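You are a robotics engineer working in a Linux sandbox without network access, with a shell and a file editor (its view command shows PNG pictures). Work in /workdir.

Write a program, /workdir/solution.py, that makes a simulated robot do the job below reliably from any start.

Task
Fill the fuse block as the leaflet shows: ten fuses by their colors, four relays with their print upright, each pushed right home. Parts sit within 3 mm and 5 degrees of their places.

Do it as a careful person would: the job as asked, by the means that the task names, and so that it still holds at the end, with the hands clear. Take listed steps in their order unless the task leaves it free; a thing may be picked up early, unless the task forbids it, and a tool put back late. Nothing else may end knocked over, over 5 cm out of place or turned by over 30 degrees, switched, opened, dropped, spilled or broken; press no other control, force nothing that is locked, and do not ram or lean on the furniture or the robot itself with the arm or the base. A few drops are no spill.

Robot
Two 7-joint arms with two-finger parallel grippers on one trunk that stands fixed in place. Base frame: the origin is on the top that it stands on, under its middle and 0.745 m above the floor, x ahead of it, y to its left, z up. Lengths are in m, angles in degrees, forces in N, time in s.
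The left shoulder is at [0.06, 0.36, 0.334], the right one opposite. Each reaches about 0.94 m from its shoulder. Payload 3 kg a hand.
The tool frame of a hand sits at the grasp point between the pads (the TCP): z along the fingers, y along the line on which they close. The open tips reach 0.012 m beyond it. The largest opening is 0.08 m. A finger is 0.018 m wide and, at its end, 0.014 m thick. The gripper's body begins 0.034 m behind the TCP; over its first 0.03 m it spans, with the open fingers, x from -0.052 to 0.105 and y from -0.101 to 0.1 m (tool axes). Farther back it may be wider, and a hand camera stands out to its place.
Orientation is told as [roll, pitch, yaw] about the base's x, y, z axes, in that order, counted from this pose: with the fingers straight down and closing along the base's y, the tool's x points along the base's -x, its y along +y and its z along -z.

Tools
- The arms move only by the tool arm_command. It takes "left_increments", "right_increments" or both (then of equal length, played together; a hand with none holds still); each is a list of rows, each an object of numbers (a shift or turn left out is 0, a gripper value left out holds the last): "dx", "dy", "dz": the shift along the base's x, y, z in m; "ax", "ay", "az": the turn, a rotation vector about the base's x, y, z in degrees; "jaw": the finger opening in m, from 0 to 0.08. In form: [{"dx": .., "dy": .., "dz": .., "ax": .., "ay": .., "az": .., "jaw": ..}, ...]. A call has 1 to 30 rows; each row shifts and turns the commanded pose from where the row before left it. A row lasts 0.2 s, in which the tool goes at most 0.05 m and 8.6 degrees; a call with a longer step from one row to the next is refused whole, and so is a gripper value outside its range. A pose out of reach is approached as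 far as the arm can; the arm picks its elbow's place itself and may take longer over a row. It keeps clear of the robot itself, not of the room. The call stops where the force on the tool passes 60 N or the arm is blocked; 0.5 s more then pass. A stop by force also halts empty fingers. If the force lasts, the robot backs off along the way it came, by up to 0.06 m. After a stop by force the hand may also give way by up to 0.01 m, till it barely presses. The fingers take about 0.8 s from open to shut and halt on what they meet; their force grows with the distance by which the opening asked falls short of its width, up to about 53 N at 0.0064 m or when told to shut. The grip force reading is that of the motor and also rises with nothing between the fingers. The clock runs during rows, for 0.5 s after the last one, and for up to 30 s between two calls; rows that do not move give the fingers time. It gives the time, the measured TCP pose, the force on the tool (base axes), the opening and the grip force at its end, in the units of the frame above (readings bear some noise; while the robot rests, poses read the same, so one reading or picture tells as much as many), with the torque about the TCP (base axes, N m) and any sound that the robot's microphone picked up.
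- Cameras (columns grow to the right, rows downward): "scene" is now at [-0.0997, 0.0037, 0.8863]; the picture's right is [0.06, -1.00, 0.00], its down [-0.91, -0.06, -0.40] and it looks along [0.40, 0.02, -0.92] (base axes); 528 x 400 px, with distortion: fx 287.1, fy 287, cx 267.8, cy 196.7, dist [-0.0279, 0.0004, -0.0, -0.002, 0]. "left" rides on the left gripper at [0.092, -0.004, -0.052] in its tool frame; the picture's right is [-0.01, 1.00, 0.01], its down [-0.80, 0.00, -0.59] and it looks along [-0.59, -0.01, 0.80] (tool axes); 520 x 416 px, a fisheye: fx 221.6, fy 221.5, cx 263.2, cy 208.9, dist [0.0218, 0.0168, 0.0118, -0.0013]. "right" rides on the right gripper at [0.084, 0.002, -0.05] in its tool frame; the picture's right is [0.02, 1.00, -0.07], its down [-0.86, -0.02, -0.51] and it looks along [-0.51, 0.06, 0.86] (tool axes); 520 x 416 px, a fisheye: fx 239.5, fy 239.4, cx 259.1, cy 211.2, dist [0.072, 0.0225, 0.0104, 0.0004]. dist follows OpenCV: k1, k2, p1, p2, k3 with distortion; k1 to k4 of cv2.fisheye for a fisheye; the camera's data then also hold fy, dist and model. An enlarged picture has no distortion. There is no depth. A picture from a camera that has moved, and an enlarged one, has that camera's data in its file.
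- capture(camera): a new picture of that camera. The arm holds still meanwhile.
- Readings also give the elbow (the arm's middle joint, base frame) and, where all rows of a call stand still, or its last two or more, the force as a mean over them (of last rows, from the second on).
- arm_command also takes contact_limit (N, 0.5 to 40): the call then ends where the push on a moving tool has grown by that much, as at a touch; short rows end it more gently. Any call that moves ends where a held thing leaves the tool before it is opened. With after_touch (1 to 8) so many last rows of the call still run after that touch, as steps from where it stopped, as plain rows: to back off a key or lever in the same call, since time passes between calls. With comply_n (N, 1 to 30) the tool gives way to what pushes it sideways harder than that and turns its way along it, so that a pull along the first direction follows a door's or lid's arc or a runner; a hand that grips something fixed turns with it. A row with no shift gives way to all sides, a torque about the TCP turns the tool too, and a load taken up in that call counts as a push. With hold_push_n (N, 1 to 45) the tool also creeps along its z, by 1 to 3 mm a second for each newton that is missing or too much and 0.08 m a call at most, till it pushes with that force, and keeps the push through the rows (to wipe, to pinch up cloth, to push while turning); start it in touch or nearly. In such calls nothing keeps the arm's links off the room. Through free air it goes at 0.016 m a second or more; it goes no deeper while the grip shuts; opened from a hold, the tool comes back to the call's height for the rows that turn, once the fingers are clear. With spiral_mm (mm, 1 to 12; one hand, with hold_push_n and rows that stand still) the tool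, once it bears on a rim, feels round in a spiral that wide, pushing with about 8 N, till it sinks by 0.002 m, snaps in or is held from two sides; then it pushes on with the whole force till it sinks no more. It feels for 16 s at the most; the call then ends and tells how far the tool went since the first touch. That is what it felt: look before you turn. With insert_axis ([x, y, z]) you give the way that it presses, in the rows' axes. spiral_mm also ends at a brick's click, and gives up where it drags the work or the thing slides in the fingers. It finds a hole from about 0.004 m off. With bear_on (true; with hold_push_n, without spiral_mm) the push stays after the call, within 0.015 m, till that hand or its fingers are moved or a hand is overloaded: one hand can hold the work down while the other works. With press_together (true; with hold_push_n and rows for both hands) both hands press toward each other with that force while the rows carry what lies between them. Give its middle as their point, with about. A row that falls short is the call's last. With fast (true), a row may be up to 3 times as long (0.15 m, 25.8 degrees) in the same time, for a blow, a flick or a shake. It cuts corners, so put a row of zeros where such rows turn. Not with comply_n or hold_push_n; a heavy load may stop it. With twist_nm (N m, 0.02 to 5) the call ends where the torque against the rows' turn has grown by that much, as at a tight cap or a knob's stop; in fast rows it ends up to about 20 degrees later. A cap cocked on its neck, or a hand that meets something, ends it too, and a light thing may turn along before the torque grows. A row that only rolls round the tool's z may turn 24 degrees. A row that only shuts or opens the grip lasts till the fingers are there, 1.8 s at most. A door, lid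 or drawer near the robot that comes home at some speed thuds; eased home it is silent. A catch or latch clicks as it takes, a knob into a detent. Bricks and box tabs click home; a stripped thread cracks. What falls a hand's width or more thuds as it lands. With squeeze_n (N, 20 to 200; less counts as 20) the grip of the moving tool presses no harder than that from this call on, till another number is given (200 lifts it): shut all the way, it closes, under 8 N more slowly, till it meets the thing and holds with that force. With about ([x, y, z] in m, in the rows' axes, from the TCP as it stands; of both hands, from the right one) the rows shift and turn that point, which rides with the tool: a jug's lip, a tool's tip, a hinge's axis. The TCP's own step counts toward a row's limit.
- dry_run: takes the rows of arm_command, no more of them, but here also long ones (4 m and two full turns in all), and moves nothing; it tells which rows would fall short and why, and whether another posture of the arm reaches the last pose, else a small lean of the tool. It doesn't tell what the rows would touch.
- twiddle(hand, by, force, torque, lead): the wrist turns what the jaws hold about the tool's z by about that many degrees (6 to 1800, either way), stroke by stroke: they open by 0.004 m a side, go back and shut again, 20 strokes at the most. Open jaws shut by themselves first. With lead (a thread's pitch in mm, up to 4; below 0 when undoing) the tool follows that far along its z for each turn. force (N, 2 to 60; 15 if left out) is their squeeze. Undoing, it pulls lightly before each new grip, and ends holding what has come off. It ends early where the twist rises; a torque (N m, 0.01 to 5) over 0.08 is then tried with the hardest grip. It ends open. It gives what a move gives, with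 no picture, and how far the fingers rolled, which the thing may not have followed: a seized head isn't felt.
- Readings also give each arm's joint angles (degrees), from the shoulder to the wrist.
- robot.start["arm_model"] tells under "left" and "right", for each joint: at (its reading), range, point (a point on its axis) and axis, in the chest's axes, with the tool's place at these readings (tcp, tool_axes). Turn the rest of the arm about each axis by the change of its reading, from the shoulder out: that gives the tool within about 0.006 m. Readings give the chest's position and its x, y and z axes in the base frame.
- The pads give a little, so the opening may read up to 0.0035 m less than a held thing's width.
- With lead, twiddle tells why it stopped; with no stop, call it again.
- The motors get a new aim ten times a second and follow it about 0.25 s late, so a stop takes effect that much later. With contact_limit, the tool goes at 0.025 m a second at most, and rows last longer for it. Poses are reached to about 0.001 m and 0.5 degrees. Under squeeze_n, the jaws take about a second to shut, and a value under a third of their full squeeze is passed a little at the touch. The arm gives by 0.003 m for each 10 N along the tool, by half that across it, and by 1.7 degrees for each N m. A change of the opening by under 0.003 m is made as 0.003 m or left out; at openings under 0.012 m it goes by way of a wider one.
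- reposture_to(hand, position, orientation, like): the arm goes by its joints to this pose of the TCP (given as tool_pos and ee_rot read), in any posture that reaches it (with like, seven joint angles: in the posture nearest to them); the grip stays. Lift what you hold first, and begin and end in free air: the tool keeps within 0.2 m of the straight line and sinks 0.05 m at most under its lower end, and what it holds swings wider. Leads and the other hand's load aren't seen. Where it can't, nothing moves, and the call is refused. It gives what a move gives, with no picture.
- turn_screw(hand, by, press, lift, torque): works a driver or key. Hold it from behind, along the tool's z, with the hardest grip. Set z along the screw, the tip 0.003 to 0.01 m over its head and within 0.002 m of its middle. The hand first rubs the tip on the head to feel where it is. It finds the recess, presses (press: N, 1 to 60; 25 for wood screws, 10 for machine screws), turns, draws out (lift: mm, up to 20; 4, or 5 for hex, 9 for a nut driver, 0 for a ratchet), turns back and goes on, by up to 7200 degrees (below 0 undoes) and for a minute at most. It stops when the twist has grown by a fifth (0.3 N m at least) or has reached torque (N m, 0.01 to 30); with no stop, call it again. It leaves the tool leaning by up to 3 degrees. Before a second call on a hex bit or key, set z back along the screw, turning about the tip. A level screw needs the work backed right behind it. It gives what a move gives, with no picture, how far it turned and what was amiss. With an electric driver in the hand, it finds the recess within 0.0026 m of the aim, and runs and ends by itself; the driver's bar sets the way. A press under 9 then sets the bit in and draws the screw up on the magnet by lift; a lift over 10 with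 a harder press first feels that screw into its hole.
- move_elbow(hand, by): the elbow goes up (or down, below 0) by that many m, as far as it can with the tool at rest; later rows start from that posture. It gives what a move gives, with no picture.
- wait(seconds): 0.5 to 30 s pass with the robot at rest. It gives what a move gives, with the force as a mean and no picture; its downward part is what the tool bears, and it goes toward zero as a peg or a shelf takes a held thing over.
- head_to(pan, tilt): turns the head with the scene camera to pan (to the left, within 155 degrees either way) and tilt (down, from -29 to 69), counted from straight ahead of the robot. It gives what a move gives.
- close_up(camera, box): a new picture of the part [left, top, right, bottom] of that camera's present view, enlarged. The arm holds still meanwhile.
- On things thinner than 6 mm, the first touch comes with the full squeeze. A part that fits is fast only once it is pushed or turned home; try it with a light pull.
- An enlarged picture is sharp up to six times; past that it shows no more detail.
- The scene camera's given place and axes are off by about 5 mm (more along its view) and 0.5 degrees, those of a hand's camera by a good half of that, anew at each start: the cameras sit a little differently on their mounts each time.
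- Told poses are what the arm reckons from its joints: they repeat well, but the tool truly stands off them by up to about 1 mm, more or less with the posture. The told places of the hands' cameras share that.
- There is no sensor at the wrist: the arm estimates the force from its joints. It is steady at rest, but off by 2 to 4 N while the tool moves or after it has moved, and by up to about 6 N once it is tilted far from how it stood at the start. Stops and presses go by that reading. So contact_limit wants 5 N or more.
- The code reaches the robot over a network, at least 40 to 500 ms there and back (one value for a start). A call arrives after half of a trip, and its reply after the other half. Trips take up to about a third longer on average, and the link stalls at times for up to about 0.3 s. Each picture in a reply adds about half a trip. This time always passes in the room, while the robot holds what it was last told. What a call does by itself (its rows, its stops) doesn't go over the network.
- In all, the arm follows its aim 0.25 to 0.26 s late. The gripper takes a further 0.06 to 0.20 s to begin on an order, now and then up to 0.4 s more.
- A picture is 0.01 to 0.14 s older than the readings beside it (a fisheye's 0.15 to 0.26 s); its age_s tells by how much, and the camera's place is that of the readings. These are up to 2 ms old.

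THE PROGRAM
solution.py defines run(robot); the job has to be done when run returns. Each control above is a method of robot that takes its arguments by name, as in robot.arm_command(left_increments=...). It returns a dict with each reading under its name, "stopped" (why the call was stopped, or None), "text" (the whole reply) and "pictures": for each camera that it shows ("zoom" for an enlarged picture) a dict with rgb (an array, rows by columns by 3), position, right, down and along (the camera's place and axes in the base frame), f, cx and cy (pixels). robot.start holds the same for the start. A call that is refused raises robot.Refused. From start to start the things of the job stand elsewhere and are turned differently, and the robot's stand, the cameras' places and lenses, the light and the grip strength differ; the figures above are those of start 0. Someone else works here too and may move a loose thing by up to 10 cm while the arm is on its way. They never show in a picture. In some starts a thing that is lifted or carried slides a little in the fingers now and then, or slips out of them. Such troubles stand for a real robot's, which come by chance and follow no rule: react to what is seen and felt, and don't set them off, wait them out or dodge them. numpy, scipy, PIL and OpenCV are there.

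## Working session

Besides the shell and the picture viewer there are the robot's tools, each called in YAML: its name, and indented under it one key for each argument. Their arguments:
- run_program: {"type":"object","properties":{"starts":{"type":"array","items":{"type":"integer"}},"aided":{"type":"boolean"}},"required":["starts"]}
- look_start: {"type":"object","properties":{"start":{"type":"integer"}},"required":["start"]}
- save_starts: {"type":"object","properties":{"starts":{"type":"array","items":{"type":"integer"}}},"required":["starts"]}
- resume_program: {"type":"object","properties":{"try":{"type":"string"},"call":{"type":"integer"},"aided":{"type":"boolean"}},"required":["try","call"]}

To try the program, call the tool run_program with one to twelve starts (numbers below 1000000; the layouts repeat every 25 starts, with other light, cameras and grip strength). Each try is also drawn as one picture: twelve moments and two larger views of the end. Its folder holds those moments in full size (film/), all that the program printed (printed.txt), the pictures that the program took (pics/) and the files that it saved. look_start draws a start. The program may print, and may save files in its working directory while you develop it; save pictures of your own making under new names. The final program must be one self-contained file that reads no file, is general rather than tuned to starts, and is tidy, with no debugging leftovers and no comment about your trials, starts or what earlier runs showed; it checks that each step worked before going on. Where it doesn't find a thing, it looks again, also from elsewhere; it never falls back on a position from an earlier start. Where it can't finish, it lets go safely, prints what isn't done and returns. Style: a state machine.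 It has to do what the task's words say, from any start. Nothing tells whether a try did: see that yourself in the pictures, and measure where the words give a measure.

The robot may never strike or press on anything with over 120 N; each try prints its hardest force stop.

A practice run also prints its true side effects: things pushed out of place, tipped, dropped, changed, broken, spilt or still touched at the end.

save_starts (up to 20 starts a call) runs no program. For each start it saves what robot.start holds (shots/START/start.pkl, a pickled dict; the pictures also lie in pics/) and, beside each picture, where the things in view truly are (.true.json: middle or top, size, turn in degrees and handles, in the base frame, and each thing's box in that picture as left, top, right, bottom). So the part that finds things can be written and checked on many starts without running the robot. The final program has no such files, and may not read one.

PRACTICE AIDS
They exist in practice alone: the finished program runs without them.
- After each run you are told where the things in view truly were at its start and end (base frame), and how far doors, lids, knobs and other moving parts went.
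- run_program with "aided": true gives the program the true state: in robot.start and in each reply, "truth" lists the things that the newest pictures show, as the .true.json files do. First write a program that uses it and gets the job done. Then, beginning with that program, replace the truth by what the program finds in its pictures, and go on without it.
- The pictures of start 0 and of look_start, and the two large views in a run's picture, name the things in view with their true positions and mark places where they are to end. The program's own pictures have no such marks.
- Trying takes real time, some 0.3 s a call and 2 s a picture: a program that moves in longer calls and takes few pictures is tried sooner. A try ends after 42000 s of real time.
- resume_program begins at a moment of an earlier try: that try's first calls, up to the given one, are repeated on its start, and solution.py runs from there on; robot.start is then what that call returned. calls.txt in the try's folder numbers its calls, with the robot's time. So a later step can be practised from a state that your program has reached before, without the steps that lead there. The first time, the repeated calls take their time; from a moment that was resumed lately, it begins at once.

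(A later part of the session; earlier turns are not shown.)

```bash
cd /workdir/dev/src; cat d_rig.py
```

```text
# ---------------------------------------------------------------- the robot

PARKED = {hand: Pose([0.3, 0.62 * SIDE[hand], 0.36], hand_axes(0)) for hand in HANDS}


class Rig:
    """Moves the arms clear of each other and of the known obstacles, and takes pictures."""

    def __init__(self, robot):
        self.robot = robot
        self.now = start = robot.start
        chest = Pose(start["chest position"], np.array(start["chest axes"]).T)
        self.chain = {h: Chain(start["arm_model"][h], chest) for h in HANDS}
        self.mount = {h: Mount(start["pictures"][h], self.pose(h)) for h in HANDS}
        self.aim = {h: self.pose(h) for h in HANDS}
        self.obstacles = list(TRUNK)
        self.floor = 0.1
        self.random = np.random.default_rng(0)
        self.parked = {h: self.postures(h, [[PARKED[h]]])[0][1] for h in HANDS}

    def call(self, name, **arguments):
        try:
            reply = getattr(self.robot, name)(**arguments)
        except self.robot.Refused as refusal:
            raise NoWay(f"{name} was refused: {refusal}") from refusal
        if "left_tool_pos" in reply:
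            self.now = reply
        return reply

    def pose(self, hand):
        roll, pitch, yaw = self.now[hand + "_ee_rot"]
        return Pose(self.now[hand + "_tool_pos"], hand_axes(yaw, pitch, roll))

    def joints(self, hand):
        return np.array(self.now[hand + "_joint angles"], float)

    def opening(self, hand):
        return self.now[hand + "_opening"]

    def capture(self, hand):
        return Picture(self.call("capture", camera=hand)["pictures"][hand], self.mount[hand])

    def zoom(self, hand, points):
        """An enlarged picture that holds these points."""
        mount = self.mount[hand]
        size = np.array(mount.lens.rgb.shape[1::-1])
        uv = mount.lens.pixels(points, self.pose(hand) @ mount.told @ mount.error)
        low = np.clip(uv.min(0), 0, size - 24)
        high = np.clip(uv.max(0), low + 24, size)
        reply = self.call("close_up", camera=hand, box=[int(v) for v in (*low, *high)])
        return Picture(reply["pictures"]["zoom"], mount)

    def rows(self, hand, target, step, jaw=None):
        start = self.aim[hand]
        distance, angle = start.gap(target)
        count = int(np.clip(np.ceil(max(distance / step, angle / 7)), 1, 30))
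        change = np.r_[target.p - start.p, rotvec(target.R @ start.R.T)] / count
        row = dict(zip(("dx", "dy", "dz", "ax", "ay", "az"), change.tolist()))
        if jaw is not None:
            row["jaw"] = float(jaw)
        return [row] * count

    def slide(self, hand, target, step=0.03, jaw=None, **options):
        """Move the tool in a straight line, by step a row."""
        reply = self.call("arm_command", **{hand + "_increments": self.rows(hand, target, step, jaw)}, **options)
        distance, angle = self.pose(hand).gap(target)
        arrived = not reply["stopped"] and "hold_push_n" not in options and distance < 4 * MM and angle < 2
        self.aim[hand] = target if arrived else self.pose(hand)
        return arrived

    def move(self, hand, target, step=0.03, jaw=None):
        """Slide the tool, and see that it arrives."""
        for _ in range(2):
            if self.slide(hand, target, step, jaw):
                return
            if self.now["stopped"]:
                raise Trouble(self.now["stopped"])
        raise NoWay(f"the {hand} hand falls short")

    def jaw(self, hand, width):
        self.call("arm_command", **{hand + "_increments": [{"jaw": float(width)}, {}]})

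    def push(self, hand):
        """Press straight down, firmly."""
        self.slide(hand, self.aim[hand].shifted(-0.03 * UP), 2.5 * MM, contact_limit=40)

    def snapped(self):
        """Whether a part was heard going home in the last move."""
        return any(line.startswith("heard") and ("snap" in line or "click" in line) for line in self.now["text"].splitlines())

    def clearance(self, hand, q, floor, other=None, travelling=True):
        """For postures q: the least distance to the obstacles, the other arm and, for the hand, the height floor.

        When it isn't travelling, the gripper may be near things: the planner checks that with a finer model."""
        chain, mate = self.chain[hand], self.chain[OTHER[hand]]
        balls = chain.balls(q)
        moving = chain.link >= 3
        coarse = moving & (travelling | (chain.radius > 0.04))
        mate_balls = mate.balls(self.joints(OTHER[hand]) if other is None else other)
        berth = 0.06 if travelling else 0.025
        mate_radius = mate.radius + berth * (mate.link <= 2)
        lowest = np.where(chain.link == 7, floor, max(floor, self.floor - 0.04)) + chain.radius
        gaps = [chain.own_gap(balls) - berth,
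                ball_gap(balls[:, moving], chain.radius[moving], mate_balls, mate_radius),
                (balls[:, moving, 2] - lowest[moving]).min(1)]
        gaps += [(box.distance(balls[:, coarse]) - chain.radius[coarse]).min(1) for box in self.obstacles]
        return np.min(gaps, 0)

    def postures(self, hand, routes, other=None, floor=-1.0):
        """For each route (a few poses in a row) the cost and the best posture at its first pose; cost inf if none."""
        chain = self.chain[hand]
        seeds = np.array([np.vstack([self.joints(hand), chain.seeds(route[-1].p)]) for route in routes])
        owner = np.repeat(np.arange(len(routes)), seeds.shape[1])
        q = seeds.reshape(-1, 7)
        cost = np.zeros(len(q))
        for leg in range(-1, -len(routes[0]) - 1, -1):
            before = q
            q, good = chain.solve(np.array([r[leg].p for r in routes])[owner],
                                  np.array([r[leg].R for r in routes])[owner], q, 45 if leg == -1 else 14)
            good &= (q[:, 3] < 160) | (q[:, 2] > -60)
            if leg < -1:
                good &= abs(q - before).max(1) < 60
            q, owner, cost = q[good], owner[good], cost[good]
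            if not len(q):
                break
            gap = self.clearance(hand, q, floor, other, travelling=leg == -len(routes[0]))
            room = np.minimum(q - chain.low - JOINT_MARGIN[0], chain.high - JOINT_MARGIN[1] - q)
            strain = (np.clip(1 - room / 20, 0, 1) ** 2).sum(1) + 2 * np.clip(1 - gap / 0.04, 0, 1) ** 2
            cost = np.maximum(cost, np.where(gap > 0.008, strain, np.inf))
        cost = cost + (q[:, 2] / 110) ** 2 + (q[:, 4] / 170) ** 2 + abs(q - self.joints(hand)).max(1, initial=0) / 400
        best = [(np.inf, None)] * len(routes)
        for index in np.argsort(-cost):
            if np.isfinite(cost[index]):
                best[owner[index]] = (float(cost[index]), q[index])
        return best

    def path(self, hand, goal):
        """Postures from the present one to goal, with clear straight lines between them."""
        chain, start = self.chain[hand], self.joints(hand)
        ends = np.minimum(self.clearance(hand, np.array([start, goal]), self.floor - 0.015), 0.015) - 0.003

        def clear(way):
            q = np.vstack([np.linspace(a, b, int(abs(b - a).max() / 2.5) + 2) for a, b in zip(way, way[1:])])
            need = np.minimum(ends[0] + abs(q - start).max(1) / 4000, ends[1] + abs(q - goal).max(1) / 4000)
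            return (self.clearance(hand, q, self.floor - 0.015) > np.minimum(need, 0.012)).all()

        if clear([start, goal]):
            return [start, goal]
        for spread, shares in itertools.product((8, 16, 30, 50), ([0.5], [0.2, 0.8])):
            middle = start + np.array(shares)[:, None] * (goal - start)
            vias = np.clip(middle + self.random.normal(0, spread, (150, len(shares), 7)),
                           chain.low + JOINT_MARGIN[0], chain.high - JOINT_MARGIN[1])
            gap = self.clearance(hand, vias.reshape(-1, 7), self.floor).reshape(150, -1).min(1)
            stray = np.linalg.norm(chain.tools(vias.reshape(-1, 7))[0].reshape(150, -1, 3) - chain.tools(middle)[0], axis=-1).max(1)
            for index in np.argsort(0.15 * stray - np.minimum(gap, 0.06))[:25]:
                if gap[index] > 0.012 and stray[index] < 0.35 and clear([start, *vias[index], goal]):
                    return [start, *vias[index], goal]
        raise NoWay(f"the {hand} arm has no clear way")

    def leg(self, hand, a, b, end=None):
        """Go from posture a to b, in halves unless the way is short and nearly straight. end is the tool's exact pose at b."""
        tips, axes = self.chain[hand].tools(np.linspace(a, b, 11))
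        end = end or Pose(tips[-1], axes[-1])
        bulge = np.linalg.norm(tips - np.linspace(tips[0], tips[-1], 11), axis=1).max()
        swing = abs(b - a).max()
        if swing < 120 and bulge < 0.12 and tips[:, 2].min() > min(tips[0, 2], tips[-1, 2]) - 0.03:
            with suppress(NoWay):
                return self.reposture(hand, end, b)
            if swing < 15:
                return self.move(hand, end)
        self.leg(hand, a, (a + b) / 2)
        self.leg(hand, (a + b) / 2, b, end)

    def reposture(self, hand, pose, posture):
        angles = Rotation.from_matrix(pose.R @ FINGERS_DOWN).as_euler("xyz", degrees=True)
        reply = self.call("reposture_to", hand=hand, position=pose.p.tolist(), orientation=angles.tolist(),
                          like=posture.tolist())
        distance, angle = self.pose(hand).gap(pose)
        if reply["stopped"] or distance > 6 * MM or angle > 3:
            self.aim[hand] = self.pose(hand)
            raise Trouble(f"the {hand} arm stopped on its way: {reply['stopped']}")
        self.aim[hand] = pose

    def travel(self, hand, target, posture=None):
        """Go to a pose through free air, by the joints."""
        if posture is None:
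            posture = self.postures(hand, [[target]])[0][1]
        if posture is None:
            raise NoWay(f"the {hand} arm can't reach its place")
        way = self.path(hand, posture)
        for a, b in zip(way, way[1:]):
            self.leg(hand, a, b, target if b is posture else None)

    def park(self, hand):
        if self.pose(hand).gap(PARKED[hand])[0] > 0.01:
            self.travel(hand, PARKED[hand], self.parked[hand])

    def view(self, hand, eye, target, yaw):
        """Bring a hand's camera to eye, or as near as the arm allows, and point it at target."""
        home = unit((self.chain[hand].point[0] - eye) * [1, 1, 0])
        options = grid((0, 1, 2, 3, 4, -1, -2), (0, 1, 2), (0, 1, -1))
        poses = [self.mount[hand].tool_for(eye + 0.06 * (back * home + rise * UP), target, yaw + 25 * twist)
                 for back, rise, twist in options]
        detour = abs(options).sum(1)
        order, choices = np.argsort(detour, kind="stable"), []
        for batch, enough in zip(np.split(order, [1, 6, 18]), (1.5, 2.5, 3.5, np.inf)):
            found = self.postures(hand, [[poses[i]] for i in batch], floor=self.floor - 0.03)
            choices += [(cost + detour[i], i, posture) for i, (cost, posture) in zip(batch, found)]
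            choices.sort(key=lambda choice: choice[0])
            while choices and choices[0][0] < enough:
                _, index, posture = choices.pop(0)
                try:
                    return self.travel(hand, poses[index], posture)
                except NoWay:
                    pass
        raise NoWay(f"the {hand} camera can't get a view")
```

```bash
cd /workdir/dev/src; cat h_plan.py
```

```text
@dataclass(eq=False)
class Part:
    shape: Shape
    pose: Pose
    score: float
    colour: np.ndarray
    print_read: bool = False


class Scene:
    """What is known of the things on the table."""

    def __init__(self, block, sheets):
        self.block, self.sheets = block, sheets
        self.shapes = {"fuse": fuse_shape(block.scale), "relay": relay_shape(block.scale)}
        self.seats, self.parts, self.racks, self.clutter, self.spots = [], [], [], [], np.zeros((0, 3))
        self.misses, self.foreseeing = [], False
        # The hands meet beside the block, so that a part that slips doesn't fall among the seated ones.
        y = block.pose.p[1]
        self.meeting = np.array([0.35, np.clip(y - np.copysign(0.25, y), -0.13, 0.13), 0.17])

    @contextmanager
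    def filled_up(self):
        """Within this, the block takes up the room that it will once it is full."""
        self.foreseeing = True
        yield
        self.foreseeing = False

    def home(self, seat):
        """The pose of a part that is right home in a seat."""
        place = self.block.at(SEATS[seat.kind][seat.number])
        return Pose(place + self.shapes[seat.kind].half[2] * UP, self.block.pose.R)

    def matches(self):
        """For each empty seat the loose part of its colour, as far as there is one."""
        seats = [seat for seat in self.seats if not seat.filled]
        gaps = np.array([[colour_gap(seat.colour, part.colour) + 9 * (seat.kind != part.shape.name) for part in self.parts]
                         for seat in seats]).reshape(len(seats), len(self.parts))
        doubt = [max(0, 0.6 - part.score) + 0.2 * sum(np.linalg.norm(part.pose.p - miss) < 0.01 for miss in self.misses)
                 for part in self.parts]
        costs = np.where(gaps < 0.6, gaps + doubt, 9)
        return {seats[i]: self.parts[j] for i, j in zip(*linear_sum_assignment(costs)) if costs[i, j] < 9}

    def complete(self):
        """Whether a part is known for each empty seat."""
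        return len(self.matches()) == sum(not seat.filled for seat in self.seats)

    def seat_for(self, part):
        return next((seat for seat, match in self.matches().items() if match is part), None)

    def solids(self):
        """Boxes for all that has a known shape, but for the loose parts."""
        seated = [Box(self.home(seat), self.shapes[seat.kind].half) for seat in self.seats if seat.filled or self.foreseeing]
        return TRUNK + [sheet.box for sheet in self.sheets] + self.block.boxes + self.racks + seated

    def screens(self, centre):
        """The boxes that may hide something at centre."""
        return [Box(box.pose, box.half - MM) for box in self.solids()[len(TRUNK):] if 0 < box.distance(centre) < 0.07]

    def obstacles(self, without=None):
        loose = [box for part in self.parts if part is not without for box in part.shape.boxes(part.pose)]
        return self.solids() + self.clutter + loose

    def room(self, tools, opening, without=None):
        """How far a hand at each of these poses is from the table and all things on it."""
        table, hand = [Box(Pose([0, 0, self.block.table - 0.1]), np.array([2, 2, 0.1]))], hand_boxes(opening)
        return np.min([box_gaps(tools, hand, self.obstacles(without)), box_gaps(tools, hand[6:], table),
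                       box_gaps(tools, hand[:6], table) + 4 * MM], 0)


# ---------------------------------------------------------------- grips
# A grip is the tool's pose in the frame of the part that it holds.

TIP, PAD_BACK, PAD_HALF = 12.3 * MM, 6 * MM, 9 * MM
TRAVEL_HEIGHT = 0.1


def hand_boxes(opening):
    """Six boxes for the fingers, then those for the rest of the hand, in the tool's frame."""
    inner = opening / 2 / MM
    spans = [((-wide, wide), (side * inner, side * (inner + thick)), along) for side in (1, -1)
             for wide, thick, along in ((9, 14.5, (-6, 12.3)), (10, 20, (-13, -6)), (11, 27, (-34, -13)))]
    spans += [((-24, 24), (-103, 103), (-130, -32)), ((-54, -24), (-20, 20), (-85, -43)),
              ((73, 103), (-25, 25), (-90, -47)), ((103, 115), (-25, 25), (-90, -58)),
              ((24, 73), (-20, 20), (-95, -65)),
              ((-46, 46), (-46, 46), (-250, -105))]
    return [Box(Pose(ends.mean(1)), np.ptp(ends, axis=1) / 2) for ends in np.array(spans) * MM]


def pad_reach(R, direction):
    """How far the pads of a tool with axes R reach beyond the TCP in a direction."""
    across, _, along = direction @ R
    return PAD_HALF * abs(across) + max(TIP * along, -PAD_BACK * along)


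def above(tool):
    """The pose straight above at which the whole hand is at travelling height."""
    lowest = min(tool(box.corners())[:, 2].min() for box in hand_boxes(0.04))
    return tool.shifted(UP * max(TRAVEL_HEIGHT + 0.012 - lowest, 0))


def entry(hand, tool):
    """Where travel ends on the way to a pose: above it, but aside from the mast and the arms' feet."""
    pose = above(tool)
    for y, keep in ((0, 0.19), (0.36 * SIDE[hand], 0.26), (-0.36 * SIDE[hand], 0.28)):
        away = (pose.p - [0.06 * bool(y), y, 0]) * [1, 1, 0]
        pose = pose.shifted(unit(away) * max(keep - np.linalg.norm(away), 0))
    return pose


def grip_width(shape, grip):
    return abs(grip.R[:, 1]).round() @ (2 * shape.half + shape.pin_length * UP)


def free_top(shape, grip):
    """How much of the body's top end the pads leave free."""
    return shape.half[2] - grip.p[2] - pad_reach(grip.R, UP)


def grip_use(shape, grip):
    """What a grip is good for: to insert the part, to give it to the other hand, or only to move it."""
    camera, closing, along = grip.R[2]
    if along < -0.8 and grip.p[2] - pad_reach(grip.R, -UP) > 5 * MM - shape.half[2]:
        return "insert"
    if abs(closing) < 0.3 and along > -0.17 and camera < 0.17 and free_top(shape, grip) > 9 * MM:
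        return "give"
    return "move"


def grips(shape, pose):
    """The ways to take a resting part from above, as (cost, grip)."""
    axes, plumb = np.eye(3), abs(pose.R[2]).argmax()
    down = -axes[plumb] * np.sign(pose.R[2, plumb])
    deepest = min(2 * shape.half[plumb] - 1.8 * MM, 21 * MM)
    depths = [deepest] + [depth for depth in (14 * MM, 8 * MM) if depth < deepest]
    pad = grid(np.arange(-8.5, 9), [0], np.arange(-5.2, 12)) * MM
    for closing, side in itertools.permutations({0, 1, 2} - {plumb}):
        if shape.name == "fuse" and closing == 0:
            continue
        for flip, pitch, depth in itertools.product((1, -1), (0, 12, -12, 27, -27, 42), depths):
            y = flip * axes[closing]
            R = turn(y, pitch) @ np.stack([np.cross(y, down), y, down], 1)
            if closing == 2:
                shifts = [(1.2, -UP * shape.pin_length / 2)] if depth == deepest else []
            elif side == 2:
                shifts = [(0.0, 0 * UP), (0.4, 6 * MM * UP), (0.0, UP * (shape.half[2] - 13.4 * MM - pad_reach(R, UP)))]
            else:
                shifts = [(0.4 * abs(way), 6 * MM * way * axes[side]) for way in (0, 1, -1)]
            for cost, shift in shifts:
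                grip = Pose(shift + down * (depth - shape.half[plumb] - pad_reach(R, down)), R)
                covered = (abs(grip(pad)) < shape.half).all(1).sum()
                if covered > 35:
                    yield cost + abs(pitch) / 30 + 30 / covered, grip


def taking_grip(shape, giving):
    """The grip from the top with which the other hand takes a part over."""
    y = -giving.R[:, 1].round()
    depth = min(free_top(shape, giving) - 2.5 * MM, 13 * MM)
    return Pose(UP * (shape.half[2] - depth + TIP), np.stack([np.cross(UP, y), y, -UP], 1))


def ways_down(shape, grip):
    """For laying a held part down: its axes as it is let go, and as it then comes to rest."""
    ways = []
    for pitch in range(-25, 45, 5):
        held = hand_axes(0, pitch) @ grip.R.T
        plumb = held[:, 0 if shape.name == "fuse" else (abs(held[2]) - [0, 0, held[2, 2] < 0]).argmax()]
        fall = Rotation.align_vectors(UP, plumb * np.sign(plumb[2] + 1e-9))[0]
        ways.append((fall.magnitude() + abs(pitch) / 1000, held, fall.as_matrix() @ held))
    tilt, held, resting = min(ways, key=lambda way: way[0])
    return (resting if tilt < 0.12 else held), resting


# ---------------------------------------------------------------- planning

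@dataclass
class Plan:
    """A hand's job at the table: the tool's pose, the posture above it, and what else that job needs."""
    cost: float
    hand: str = None
    tool: Pose = None
    posture: np.ndarray = None
    opening: float = 0.0
    grip: Pose = None
    goal: Pose = None
    shift: tuple = (0.0, 0.0, 0.0)
    job: str = "fit"

    def __bool__(self):
        return bool(np.isfinite(self.cost))


def cheapest(plans):
    return min(plans, key=lambda plan: plan.cost, default=Plan(np.inf))


class Planner:
    def __init__(self, rig, scene):
        self.rig, self.scene = rig, scene
        self.failed = []
        self.insert_costs = {}

    def forget(self):
        self.failed.clear()
        self.insert_costs.clear()

    def reachable(self, plans, most=10):
        """Of the cheapest plans for each hand, those that its arm can do, with their postures."""
        for plan in plans:
            gaps = [plan.tool.gap(old.tool) for old in self.failed if old.hand == plan.hand]
            plan.cost += 3 * sum(distance < 0.015 and angle < 20 for distance, angle in gaps)
        good = []
        for hand in HANDS:
            own = sorted((plan for plan in plans if plan and plan.hand == hand), key=lambda plan: plan.cost)
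            own = [plan for plan in own if np.linalg.norm(plan.tool.p - self.rig.chain[hand].point[0]) < 0.92][:most]
            routes = [[entry(hand, plan.tool), above(plan.tool), plan.tool, plan.tool.shifted(plan.shift)] for plan in own]
            for plan, (cost, posture) in zip(own, own and self.rig.postures(hand, routes, self.rig.parked[OTHER[hand]])):
                plan.cost, plan.posture = plan.cost + cost, posture
            good += [plan for plan in own if plan]
        return good

    def insertion(self, hand, grip, seat, part):
        shape = part.shape
        goals = [self.scene.home(seat) @ Pose(R=turn(UP, half)) for half in ((0, 180) if seat.kind == "fuse" else (0,))]
        opening = grip_width(shape, grip) + 6 * MM
        room = self.scene.room([goal @ grip for goal in goals], opening, part)
        return cheapest(self.reachable([Plan(0.0, hand, goal @ grip, opening=opening, goal=goal)
                                        for goal, gap in zip(goals, room) if gap > MM]))

    def pressing(self, seat):
        top = self.scene.home(seat).shifted(UP * (self.scene.shapes[seat.kind].half[2] + TIP))
        return cheapest(self.reachable([Plan(0.0, hand, top @ Pose(R=hand_axes(yaw))) for hand in HANDS for yaw in (0, 180)]))

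    def onward_cost(self, hand, grip, seat, part):
        """The cost of getting the part into its seat from this grip. A relay can be stood down and taken anew."""
        handed = grip_use(part.shape, grip) == "give"
        if handed:
            hand, grip = OTHER[hand], taking_grip(part.shape, grip)
        key = (hand, seat, *grip.R.round(2).ravel(), *grip.p.round(3))
        if key not in self.insert_costs:
            self.insert_costs[key] = self.insertion(hand, grip, seat, part).cost
        return min(self.insert_costs[key], 5.0 if handed and seat.kind == "relay" else np.inf)

    def pick(self, part, pose, seat=None):
        """How to take a part that rests at pose: so that it can go on to seat or, without one, anyhow."""
        options = [(cost, grip) for cost, grip in grips(part.shape, pose) if not seat or grip_use(part.shape, grip) != "move"]
        plans = []
        for width, group in itertools.groupby(options, lambda option: grip_width(part.shape, option[1])):
            group = list(group)
            tools = [pose @ grip for _, grip in group]
            slacks = np.array([6, 4, 2.5]) * MM
            margins = np.array([np.minimum(self.scene.room(tools, width + 2 * slack, part), slack - MM) for slack in slacks])
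            for (cost, grip), tool, margin, slack in zip(group, tools, margins.max(0), slacks[margins.argmax(0)]):
                if margin > 0.7 * MM:
                    cost += max(0, 1.6 - margin / (2.5 * MM))
                    plans += [Plan(cost, hand, tool, opening=width + 2 * slack, grip=grip) for hand in HANDS]
        plans.sort(key=lambda plan: plan.cost)
        for first in range(0, len(plans), 16):
            batch = plans[first:first + 16]
            for plan in batch if seat else ():
                plan.cost += self.onward_cost(plan.hand, plan.grip, seat, part)
            if best := cheapest(self.reachable(batch)):
                return best
        return Plan(np.inf)

    def laying(self, hand, grip, part, seat):
        """Where and how to lay the held part down so that it can best be taken again."""
        spots = self.scene.spots
        room = np.min([box.distance(spots) for box in self.scene.obstacles(part)], 0)
        costs = (np.linalg.norm(spots - self.rig.pose(hand).p, axis=1) + 1.5 * np.linalg.norm(spots - self.scene.meeting, axis=1)
                 + 15 * np.clip(0.065 - room, 0, 1) + np.where(room > 0.035, 0, np.inf))
        held, resting = ways_down(part.shape, grip)
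        opening = grip_width(part.shape, grip) + 10 * MM
        fingers = np.vstack([box.corners() for box in hand_boxes(opening)])
        lowest = min(part.shape.lowest(Pose(R=held)), (Pose(R=held) @ grip)(fingers)[:, 2].min() - MM)
        best = Plan(np.inf)
        for looked in range(20):
            if best.cost < 2.5 + 0.5 * looked or not np.isfinite(costs).any():
                break
            spot = np.r_[spots[costs.argmin()][:2], self.scene.block.table]
            costs[np.linalg.norm(spots - spot, axis=1) < 0.06] = np.inf
            plans = [Plan(0.0, hand, Pose(spot - lowest * UP, yaw @ held) @ grip, opening=opening,
                          goal=Pose(spot - part.shape.lowest(Pose(R=resting)) * UP, yaw @ resting))
                     for yaw in turn(UP, np.arange(0, 360, 30)[:, None])]
            clear = self.scene.room([plan.tool for plan in plans], opening, part) > 4 * MM
            for plan in self.reachable(list(itertools.compress(plans, clear)), 12):
                if plan.cost < best.cost:
                    with self.scene.filled_up():
                        plan.cost += min(self.pick(part, plan.goal, seat).cost, 20)
                    best = cheapest([best, plan])
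        return best

    def holds_for_drag(self, part):
        """The ways to get hold of a part just to draw it along: pinched at any angle, under both fingertips or under one."""
        shape, pose = part.shape, part.pose
        rise = abs(pose.R[2]).round() @ shape.half
        top = pose.p + UP * rise
        middle = top - pose.R[:, 2] * [1, 1, 0] * shape.pin_length / 2
        width = 2 * np.hypot(shape.half[1], shape.half[2] + shape.pin_length / 2) + 5 * MM
        pinches, both, one = [], [], []
        for yaw, pitch, roll, depth in self.rig.random.uniform((0, -35, -25, 7 * MM), (360, 55, 25, rise + 3 * MM), (4000, 4)):
            R = hand_axes(yaw, pitch)
            pinches.append(Pose(middle + UP * (pad_reach(R, -UP) - depth) - 7 * MM * R[:, 2] * [1, 1, 0], R))
            R = hand_axes(yaw, pitch, roll - np.clip(roll, -5, 5))
            low = np.clip(10 * R[2, :2], -1, 1)
            both.append(Pose(top + R @ [low[0] * PAD_HALF, low[1] * 0.012, -TIP], R))
            one.append(Pose(top + R @ [low[0] * PAD_HALF, np.sign(roll) * 0.047 + low[1] * 5 * MM, -TIP], R))
        tippy = rise / (3 * MM)
        for opening, tools, cost in ((width, pinches, 0.0), (0.0, both, tippy), (0.08, one, tippy + 1)):
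            tools = list(itertools.compress(tools, self.scene.room(tools, opening, part) > 0.5 * MM))[:100]
            plans = [Plan(cost + 2 * abs(tool.R[2, :2]).sum(), hand, tool, opening=opening, job="wipe" if cost else "pinch")
                     for hand in HANDS for tool in tools]
            yield opening, self.reachable(plans, len(tools))

    def drag(self, part, seat):
        """How to draw a part out of a tight place."""
        pieces, others = part.shape.boxes(Pose()), self.scene.obstacles(part)
        best = Plan(np.inf)
        for (opening, starts), length in itertools.product(self.holds_for_drag(part), (0.025, 0.05, 0.1)):
            tracks = [np.arange(0, length + MM, 5 * MM)[:, None] * way for way in turn(UP, np.arange(0, 360, 7.5)[:, None]) @ EX]
            gaps = [box_gaps([part.pose.shifted(shift) for shift in track], pieces, others) for track in tracks]
            tracks = [track for track, gap in zip(tracks, gaps) if gap.min() > min(gap[0], 2 * MM) - MM and starts]
            for track in tracks[::1 + len(tracks) // 10]:
                room = np.min([self.scene.room([start.tool.shifted(shift) for start in starts], opening, part)
                               for shift in track[::2]], 0)
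                plans = [replace(start, cost=start.cost + 20 * length + max(0, 1 - gap / (5 * MM)), shift=track[-1])
                         for start, gap in zip(starts, room) if gap > 0.5 * MM]
                if cheapest(plans).cost + 1 < best.cost and (plan := cheapest(self.reachable(plans, 4))):
                    plan.goal = part.pose.shifted(plan.shift)
                    with self.scene.filled_up():
                        plan.cost += min(self.lift(part, plan.goal, seat).cost, 20 - 50 * length)
                    best = cheapest([best, plan])
        return best

    def lift(self, part, pose, seat):
        """How to take a part: for its seat if that goes well, else only to lay it down better."""
        plan = self.pick(part, pose, seat) if seat else Plan(np.inf)
        if plan.cost < 3:
            return plan
        moving = self.pick(part, pose)
        return cheapest([plan, replace(moving, cost=moving.cost + 2.5, job="move")])

    def cramped(self, part):
        """Whether a part lies so near the block that it will be hard to get once that is full."""
        if self.scene.block.boxes[0].distance(part.pose.p) > 0.1:
            return False
        with self.scene.filled_up():
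            return self.pick(part, part.pose).cost > 5.5

    def fetch(self, wanted, seat):
        """The next thing to do to get at a part, and the part to do it with: itself, or one that is in its way."""
        for part in sorted(self.scene.parts, key=lambda part: part.pose.gap(wanted.pose)[0]):
            if part.pose.gap(wanted.pose)[0] < 0.1:
                plan = self.lift(part, part.pose, seat if part is wanted else None)
                if plan.cost > 8:
                    plan = cheapest([plan, self.drag(part, self.scene.seat_for(part))])
                if plan:
                    return part, plan
        return wanted, Plan(np.inf)
```

```bash
cd /workdir/dev/src; cat j_job.py
```

```text
# ---------------------------------------------------------------- the job

class State(Enum):
    FIND_LEAFLETS = auto()
    FIND_BLOCK = auto()
    READ_LEAFLET = auto()
    SURVEY = auto()
    CHOOSE = auto()
    DRAG = auto()
    PICK = auto()
    LAY = auto()
    HAND_OVER = auto()
    INSERT = auto()
    PRESS = auto()
    INSPECT = auto()
    RECOVER = auto()
    FINISH = auto()
    END = auto()


MOST_LOOKS, MOST_TRIES, MOST_PRESSES, MOST_TROUBLES = 4, 16, 3, 60


class Job:
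    """The state machine. Each state is the method of that name, and returns the next state."""

    def __init__(self, robot):
        self.rig = Rig(robot)
        self.sheets = []
        self.scene = self.eyes = self.planner = None
        self.seat = self.aim_seat = self.part = self.plan = self.holder = self.grip = None
        self.looks = self.fumbles = self.troubles = 0

    def run(self):
        state = State.FIND_LEAFLETS
        while state is not State.END:
            log('==', state.name, self.seat or '')  # DEV
            try:
                state = getattr(self, state.name.lower())()
            except Trouble as trouble:
                print(f"{state.name}: {trouble}")
                log('TROUBLE', state.name, trouble)  # DEV
                state = self.after_trouble(state)

    def after_trouble(self, state):
        self.troubles += 1
        if state in (State.FIND_LEAFLETS, State.FIND_BLOCK, State.READ_LEAFLET):
            self.looks += 1
            return state if self.looks < 2 * MOST_LOOKS else State.FINISH
        return State.RECOVER if self.troubles < MOST_TROUBLES else State.FINISH

    def find_leaflets(self):
        """Look ahead from near the robot. The leaflets, and the wall behind them, bound the room to work in."""
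        rig, pictures = self.rig, []
        for hand in HANDS:
            raised = rig.pose(hand).shifted(UP * (0.38 - rig.pose(hand).p[2]))
            rig.slide(hand, raised)
            rig.slide(hand, raised.shifted(EX * min(0, 0.44 - raised.p[0])))
        rig.obstacles, rig.floor = TRUNK + [wall(0.56), Box(Pose([0.85, 0, 0.14]), np.array([0.37, 1.5, 0.16]))], 0.2
        for hand in HANDS:
            rig.park(OTHER[hand])
            rig.travel(hand, Pose([0.4, SIDE[hand] * (0.2, 0.3, 0.12)[self.looks % 3], 0.42], hand_axes(0, -25)))
            pictures.append(rig.capture(hand))
        self.sheets = sorted(spot_sheets(pictures, -0.005), key=lambda sheet: sheet.pose.p[1])
        if len(self.sheets) < (2 if self.looks < 2 else 1):
            raise Trouble("the leaflets weren't found")
        back = max(sheet.pose.p[0] for sheet in self.sheets) + 0.15
        rig.obstacles, rig.floor = TRUNK + [sheet.box for sheet in self.sheets] + [wall(back)], TRAVEL_HEIGHT
        self.looks = 0
        return State.FIND_BLOCK

    def find_block(self):
        """Find the block, and calibrate both cameras on its slots."""
        rig, sightings = self.rig, []
        places = [sheet.pose.p[1] + shift for sheet in self.sheets for shift in (-0.05, -0.2, 0.1)]
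        eye = np.array([0.38, places[self.looks % len(places)], 0.45])
        rig.park("left")
        rig.view("right", eye, eye - UP, 0)
        block = spot_block(rig.capture("right"))
        picture = rig.zoom("right", block.at(BLOCK_MIDDLE * [1, 1, 0] + grid((-0.19, 0.19), (-0.13, 0.13), [0])))
        block, slots, _ = match_slots(picture, block, 0.07)
        if len(slots) < 10:
            raise Trouble("the block wasn't found")
        for hand in ("right", "left"):
            rig.park(OTHER[hand])
            centre, whites = block.at(SLOT_MIDDLES.mean(0)), []
            for azimuth, tilt, yaw, distance in ((90, 40, 0, 0.2), (-90, 40, 0, 0.2), (0, 0, 0, 0.42),
                                                 (180, 25, 90, 0.2), (180, 15, 160, 0.25)):
                with suppress(NoWay):
                    rig.view(hand, orbit(centre, azimuth, tilt, distance), centre, -SIDE[hand] * yaw)
                    picture = rig.zoom(hand, block.at(SLOT_MIDDLES * 1.15))
                    _, slots, pixels = match_slots(picture, block)
                    if len(slots) >= 20:
                        sightings.append((picture, slots, pixels))
                        whites.append(white_of_print(picture, block))
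            if len(whites) < 2:
                raise Trouble(f"the {hand} camera doesn't make out the block's slots")
            rig.mount[hand].white = np.mean(whites, 0)
            block, misfit = calibrate(sightings, block, list(rig.mount.values()))
            log('CAL', len(whites), block.pose.p.round(4), block.table, block.scale, misfit, [(m.error.p.round(4), rotvec(m.error.R).round(2)) for m in rig.mount.values()])  # DEV
            if misfit > MM:
                raise Trouble("the views of the block don't agree")
        self.scene = Scene(block, self.sheets)
        self.eyes, self.planner, self.looks = Eyes(rig, self.scene), Planner(rig, self.scene), 0
        return State.READ_LEAFLET

    def read_leaflet(self):
        rig = self.rig
        sheets = sorted(self.sheets, key=lambda sheet: abs(sheet.pose.p[1] - self.scene.block.pose.p[1]))
        sheet = sheets[self.looks // 3 % len(sheets)]
        hand = "right" if sheet.pose.p[1] < 0 else "left"
        eye = sheet.part(0, 0, 1, 1).mean(0) + 0.36 * unit(sheet.pose.R @ [(0, 0.3, -0.3)[self.looks % 3], 0, 1] + 0.3 * UP)
        rig.park(OTHER[hand])
        rig.view(hand, eye, sheet.part(0, 0, 1, 0.4).mean(0), heading(sheet.pose.R[:, 0]) + 90)
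        seats = read_plan(rig.zoom(hand, sheet.part(*PLAN_PANEL)), sheet)
        self.scene.seats, self.looks = read_steps(rig.zoom(hand, sheet.part(0, 0, 1.05, 1)), sheet, seats), 0
        log('SEATS', [(str(s)[:8], s.step) for s in self.scene.seats])  # DEV
        return State.SURVEY

    def survey(self):
        self.eyes.survey(self.looks)
        self.looks += 1
        if not self.scene.complete() and self.looks < MOST_LOOKS:
            return State.SURVEY
        self.looks = 0
        return State.CHOOSE

    def choose(self):
        """Take the next seat in the leaflet's order and plan for its part. Parts that the block would shut in are moved first."""
        scene, matches = self.scene, self.scene.matches()
        seats = [seat for seat in scene.seats if seat in matches and seat.tries < MOST_TRIES]
        if not seats:
            return State.INSPECT
        later = [] if any(seat.filled for seat in scene.seats) else seats[1:]
        early = next((seat for seat in later if seat.tries < 5 and self.planner.cramped(matches[seat])), None)
        self.seat = early or seats[0]
        self.seat.tries += 1
        self.part, self.plan = self.planner.fetch(matches[self.seat], None if early else self.seat)
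        log('PLAN', self.seat, 'early' * bool(early), self.plan.job, self.plan.hand, '%.1f' % self.plan.cost, self.part.pose.p.round(3), np.round(self.plan.shift, 3))  # DEV
        if not self.plan:
            self.seat.tries += 4
            scene.parts.remove(self.part)
            raise Trouble(f"there is no way to get the part for {self.seat}")
        return State.PICK if self.plan.grip else State.DRAG

    def go_above(self, plan):
        self.planner.failed.append(plan)
        self.rig.park(OTHER[plan.hand])
        self.rig.travel(plan.hand, entry(plan.hand, plan.tool), plan.posture)
        self.rig.move(plan.hand, above(plan.tool), jaw=None if self.holder else plan.opening)

    def go_to_part(self):
        """Go above the chosen part and check that it is still there. Returns the plan's tool pose, corrected."""
        planned = self.part.pose
        self.go_above(self.plan)
        if not self.eyes.confirm(self.plan.hand, self.part):
            self.scene.parts.remove(self.part)
            self.scene.misses.append(planned.p)
            raise Trouble(f"the {self.part.shape.name} isn't where it was seen")
        return self.part.pose @ planned.inverse() @ self.plan.tool

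    def lower(self, hand, tool, careful=0.045):
        """Go straight down, the last part by feel. Returns how far short of the pose the hand stopped."""
        rig = self.rig
        if rig.pose(hand).p[2] > tool.p[2] + careful:
            rig.move(hand, tool.shifted(careful * UP), 0.02)
        if not rig.slide(hand, tool, 4 * MM, contact_limit=9) and not rig.now["stopped"]:
            raise NoWay(f"the {hand} hand can't get down there")
        return rig.pose(hand).p[2] - tool.p[2]

    def rise(self, hand):
        """Go up to travelling height, as far as the arm allows."""
        pose = self.rig.aim[hand]
        for target, step in ((above(pose), 0.015), (entry(hand, pose), 0.03)):
            if self.rig.aim[hand].gap(target)[0] > MM:
                with suppress(NoWay):
                    self.rig.move(hand, target, step)

    def holds(self, hand, grip):
        return abs(self.rig.opening(hand) + MM - grip_width(self.part.shape, grip)) < 3.5 * MM

    def look_again(self, hand, pose):
        """Take the hand away, and see how the part lies that should be at pose now."""
        self.rise(hand)
        part = self.eyes.study(self.part.shape, pose)
        if part and part.score > 0.45 and all(other.pose.gap(part.pose)[0] > 0.014 for other in self.scene.parts):
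            self.scene.parts.append(part)
        return State.CHOOSE if self.scene.complete() else State.SURVEY

    def drag(self):
        """Draw a part along the table, out of a tight place."""
        rig, plan, hand = self.rig, self.plan, self.plan.hand
        tool, reach = self.go_to_part(), (0 if plan.job == "pinch" else 6 * MM)
        short = self.lower(hand, tool.shifted(-reach * UP))
        self.scene.parts.remove(self.part)
        if abs(short - reach) > 4 * MM:
            return self.look_again(hand, self.part.pose)
        if plan.job == "pinch":
            rig.jaw(hand, 0)
            rig.slide(hand, rig.aim[hand].shifted(plan.shift + 2 * MM * UP), 4 * MM, contact_limit=15)
            rig.jaw(hand, plan.opening)
        else:
            rig.slide(hand, rig.aim[hand].shifted(plan.shift), 3 * MM, hold_push_n=8, insert_axis=[0, 0, -1])
        return self.look_again(hand, plan.goal)

    def pick(self):
        rig, hand, grip = self.rig, self.plan.hand, self.plan.grip
        short = self.lower(hand, self.go_to_part())
        self.aim_seat = self.scene.seat_for(self.part)
        self.scene.parts.remove(self.part)
        if short < 2 * MM:
            rig.jaw(hand, 0)
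        if not self.holds(hand, grip):
            rig.jaw(hand, self.plan.opening)
            self.scene.misses.append(self.part.pose.p)
            return self.look_again(hand, self.part.pose)
        self.holder, self.grip, self.fumbles = hand, grip, 0
        self.rise(hand)
        self.look_at_grip()
        return self.onward()

    def onward(self):
        use = grip_use(self.part.shape, self.grip) if self.plan.job == "fit" else "move"
        return {"insert": State.INSERT, "give": State.HAND_OVER, "move": State.LAY}[use]

    def look_at_grip(self, hands=None):
        """See how the part sits in the fingers, and which way up its print is."""
        part, tool = self.part, self.rig.pose(self.holder)
        if not self.holds(self.holder, self.grip):
            raise Trouble(f"the {part.shape.name} has left the fingers")
        middle = (tool @ self.grip.inverse()).backed(5 * MM).p
        pictures = [self.eyes.close_up(hand, middle, 0.045) for hand in hands or [self.holder]]
        self.grip = self.eyes.grip_seen(self.holder, part.shape, self.grip, pictures)
        if part.shape.name == "relay" and (upright := upright_print(pictures, part.shape, tool @ self.grip.inverse())):
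            self.grip, part.print_read = upright.inverse() @ tool, True

    def lay(self):
        hand = self.holder
        plan = self.planner.laying(hand, self.grip, self.part, self.aim_seat)
        if not plan:
            raise Trouble(f"there is no place to lay the {self.part.shape.name}")
        self.go_above(plan)
        if self.lower(hand, plan.tool, 0.035) > 7 * MM:
            raise Trouble("something lies where the part was to go")
        self.rig.jaw(hand, plan.opening)
        self.holder = None
        self.planner.failed.pop()
        return self.look_again(hand, plan.goal)

    def hand_over(self):
        """The other hand takes the part by its top. The hands meet in a V."""
        rig, shape, giver, taker = self.rig, self.part.shape, self.holder, OTHER[self.holder]
        lean = 45 + np.degrees(np.arcsin(np.clip(self.grip.R[2, 2], -1, 1))) / 2
        meeting = Pose(self.scene.meeting, hand_axes(-90 * SIDE[taker], -lean))
        rig.travel(giver, meeting @ taking_grip(shape, self.grip).inverse() @ self.grip)
        rig.travel(taker, meeting.backed(0.09))
        rig.move(taker, meeting.backed(0.035), jaw=0.045)
        self.look_at_grip(HANDS)
        if grip_use(shape, self.grip) != "give":
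            raise Trouble(f"the {shape.name} has slid in the fingers")
        grip = taking_grip(shape, self.grip)
        tool = rig.pose(giver) @ self.grip.inverse() @ grip
        rig.move(taker, tool.backed(0.02), 0.01)
        rig.slide(taker, tool, 4 * MM, contact_limit=10)
        if rig.pose(taker).gap(tool)[0] > 3 * MM:
            raise Trouble("the hands met too soon")
        rig.jaw(taker, 0)
        if not self.holds(taker, grip):
            raise Trouble(f"the {taker} hand missed the {shape.name}")
        self.holder, self.grip = taker, grip
        rig.jaw(giver, 0.045)
        rig.move(giver, rig.aim[giver].backed(0.09))
        return State.INSERT

    def insert(self):
        rig, hand, part = self.rig, self.holder, self.part
        plan = self.planner.insertion(hand, self.grip, self.seat, part)
        if not plan or (part.shape.name == "relay" and not part.print_read):
            return State.LAY
        self.go_above(plan)
        pins = part.shape.pin_length
        for spiral in (4, 3, 6):
            rig.move(hand, (plan.goal @ self.grip).shifted((pins + 0.03) * UP), 0.015)
            self.look_at_grip()
            if grip_use(part.shape, self.grip) != "insert":
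                raise Trouble(f"the {part.shape.name} has slid in the fingers")
            tool = plan.goal @ self.grip
            if self.lower(hand, tool.shifted((pins + 2 * MM) * UP)) > 2 * MM:
                raise Trouble(f"something is in the way over {self.seat}")
            rig.slide(hand, rig.aim[hand], hold_push_n=45, spiral_mm=spiral, insert_axis=[0, 0, -1])
            if not rig.snapped() and rig.pose(hand).p[2] - tool.p[2] < pins - 4 * MM:
                rig.push(hand)
            log('INSERTED', rig.snapped(), ((rig.pose(hand).p - tool.p) @ tool.R / MM).round(1))  # DEV
            if rig.snapped() or rig.pose(hand).p[2] - tool.p[2] < pins / 2:
                break
        else:
            raise Trouble(f"the {part.shape.name} won't go into its seat")
        self.seat.snapped = rig.snapped()
        rig.jaw(hand, plan.opening)
        self.holder, self.seat.filled = None, True
        self.planner.forget()
        self.rise(hand)
        return State.CHOOSE if self.seat.snapped else State.PRESS

    def press(self):
        """Press a part right home with the shut fingertips."""
        self.seat.presses += 1
        plan = self.planner.pressing(self.seat)
        if not plan:
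            raise Trouble(f"{self.seat} can't be reached")
        self.go_above(plan)
        self.lower(plan.hand, plan.tool)
        self.rig.push(plan.hand)
        self.rise(plan.hand)
        return State.INSPECT

    def inspect(self):
        """Look whether each part that was put in is there and right home."""
        scene, proud = self.scene, []
        for side in (-1, 1):
            seats = [seat for seat in scene.seats if seat.filled and SEATS[seat.kind][seat.number][0] * side > 0]
            pictures = self.eyes.views_of(scene.block.at([0.056 * side, 0.028, 0.03]), reach=0.09) if seats else []
            for seat in seats:
                height = self.eyes.standing_out(seat, pictures)
                seat.filled = seat.snapped or height is not None
                seat.home = seat.snapped if height is None else height < 2.5 * MM
                if not seat.filled:
                    raise Trouble(f"{seat} isn't in its seat")
                if not seat.home and seat.presses < MOST_PRESSES:
                    proud.append(seat)
        if proud:
            self.seat = proud[0]
            return State.PRESS
        return State.CHOOSE if any(seat.tries < MOST_TRIES for seat in scene.matches()) else State.FINISH

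    def recover(self):
        """Get both hands up and apart. With a part in hand try once more, then lay it down; look for a part that is lost."""
        rig = self.rig
        if self.holder and not self.holds(self.holder, self.grip):
            self.holder = None
        for hand in sorted(HANDS, key=lambda hand: hand == self.holder):
            rig.aim[hand] = rig.pose(hand)
            if hand != self.holder and rig.now[hand + "_finger_force"] > 10:
                rig.jaw(hand, min(rig.opening(hand) + 8 * MM, 0.08))
            if hand != self.holder and rig.pose(hand).gap(rig.pose(OTHER[hand]))[0] < 0.1:
                rig.move(hand, rig.aim[hand].backed(0.07))
            self.rise(hand)
        if self.holder:
            self.fumbles += 1
            return self.onward() if self.fumbles < 2 else State.LAY
        return State.CHOOSE if self.scene.complete() else State.SURVEY

    def finish(self):
        """Let go, clear the hands and tell what isn't done."""
        rig = self.rig
        with suppress(Trouble):
            if self.holder:
                self.lower(self.holder, Pose([*rig.pose(self.holder).p[:2], 0], rig.pose(self.holder).R), 0.12)
                rig.jaw(self.holder, 0.05)
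        for hand in HANDS:
            with suppress(Trouble):
                self.rise(hand)
                rig.park(hand)
        if not self.scene or not self.scene.seats:
            print("Not done: nothing was put in, as the block or its leaflet wasn't made out.")
        elif missing := [str(seat) for seat in self.scene.seats if not seat.home]:
            print("Not done:", "; ".join(missing))
        else:
            print("Done: all fuses and relays are right home.")
        return State.END


def run(robot):
    Job(robot).run()
```

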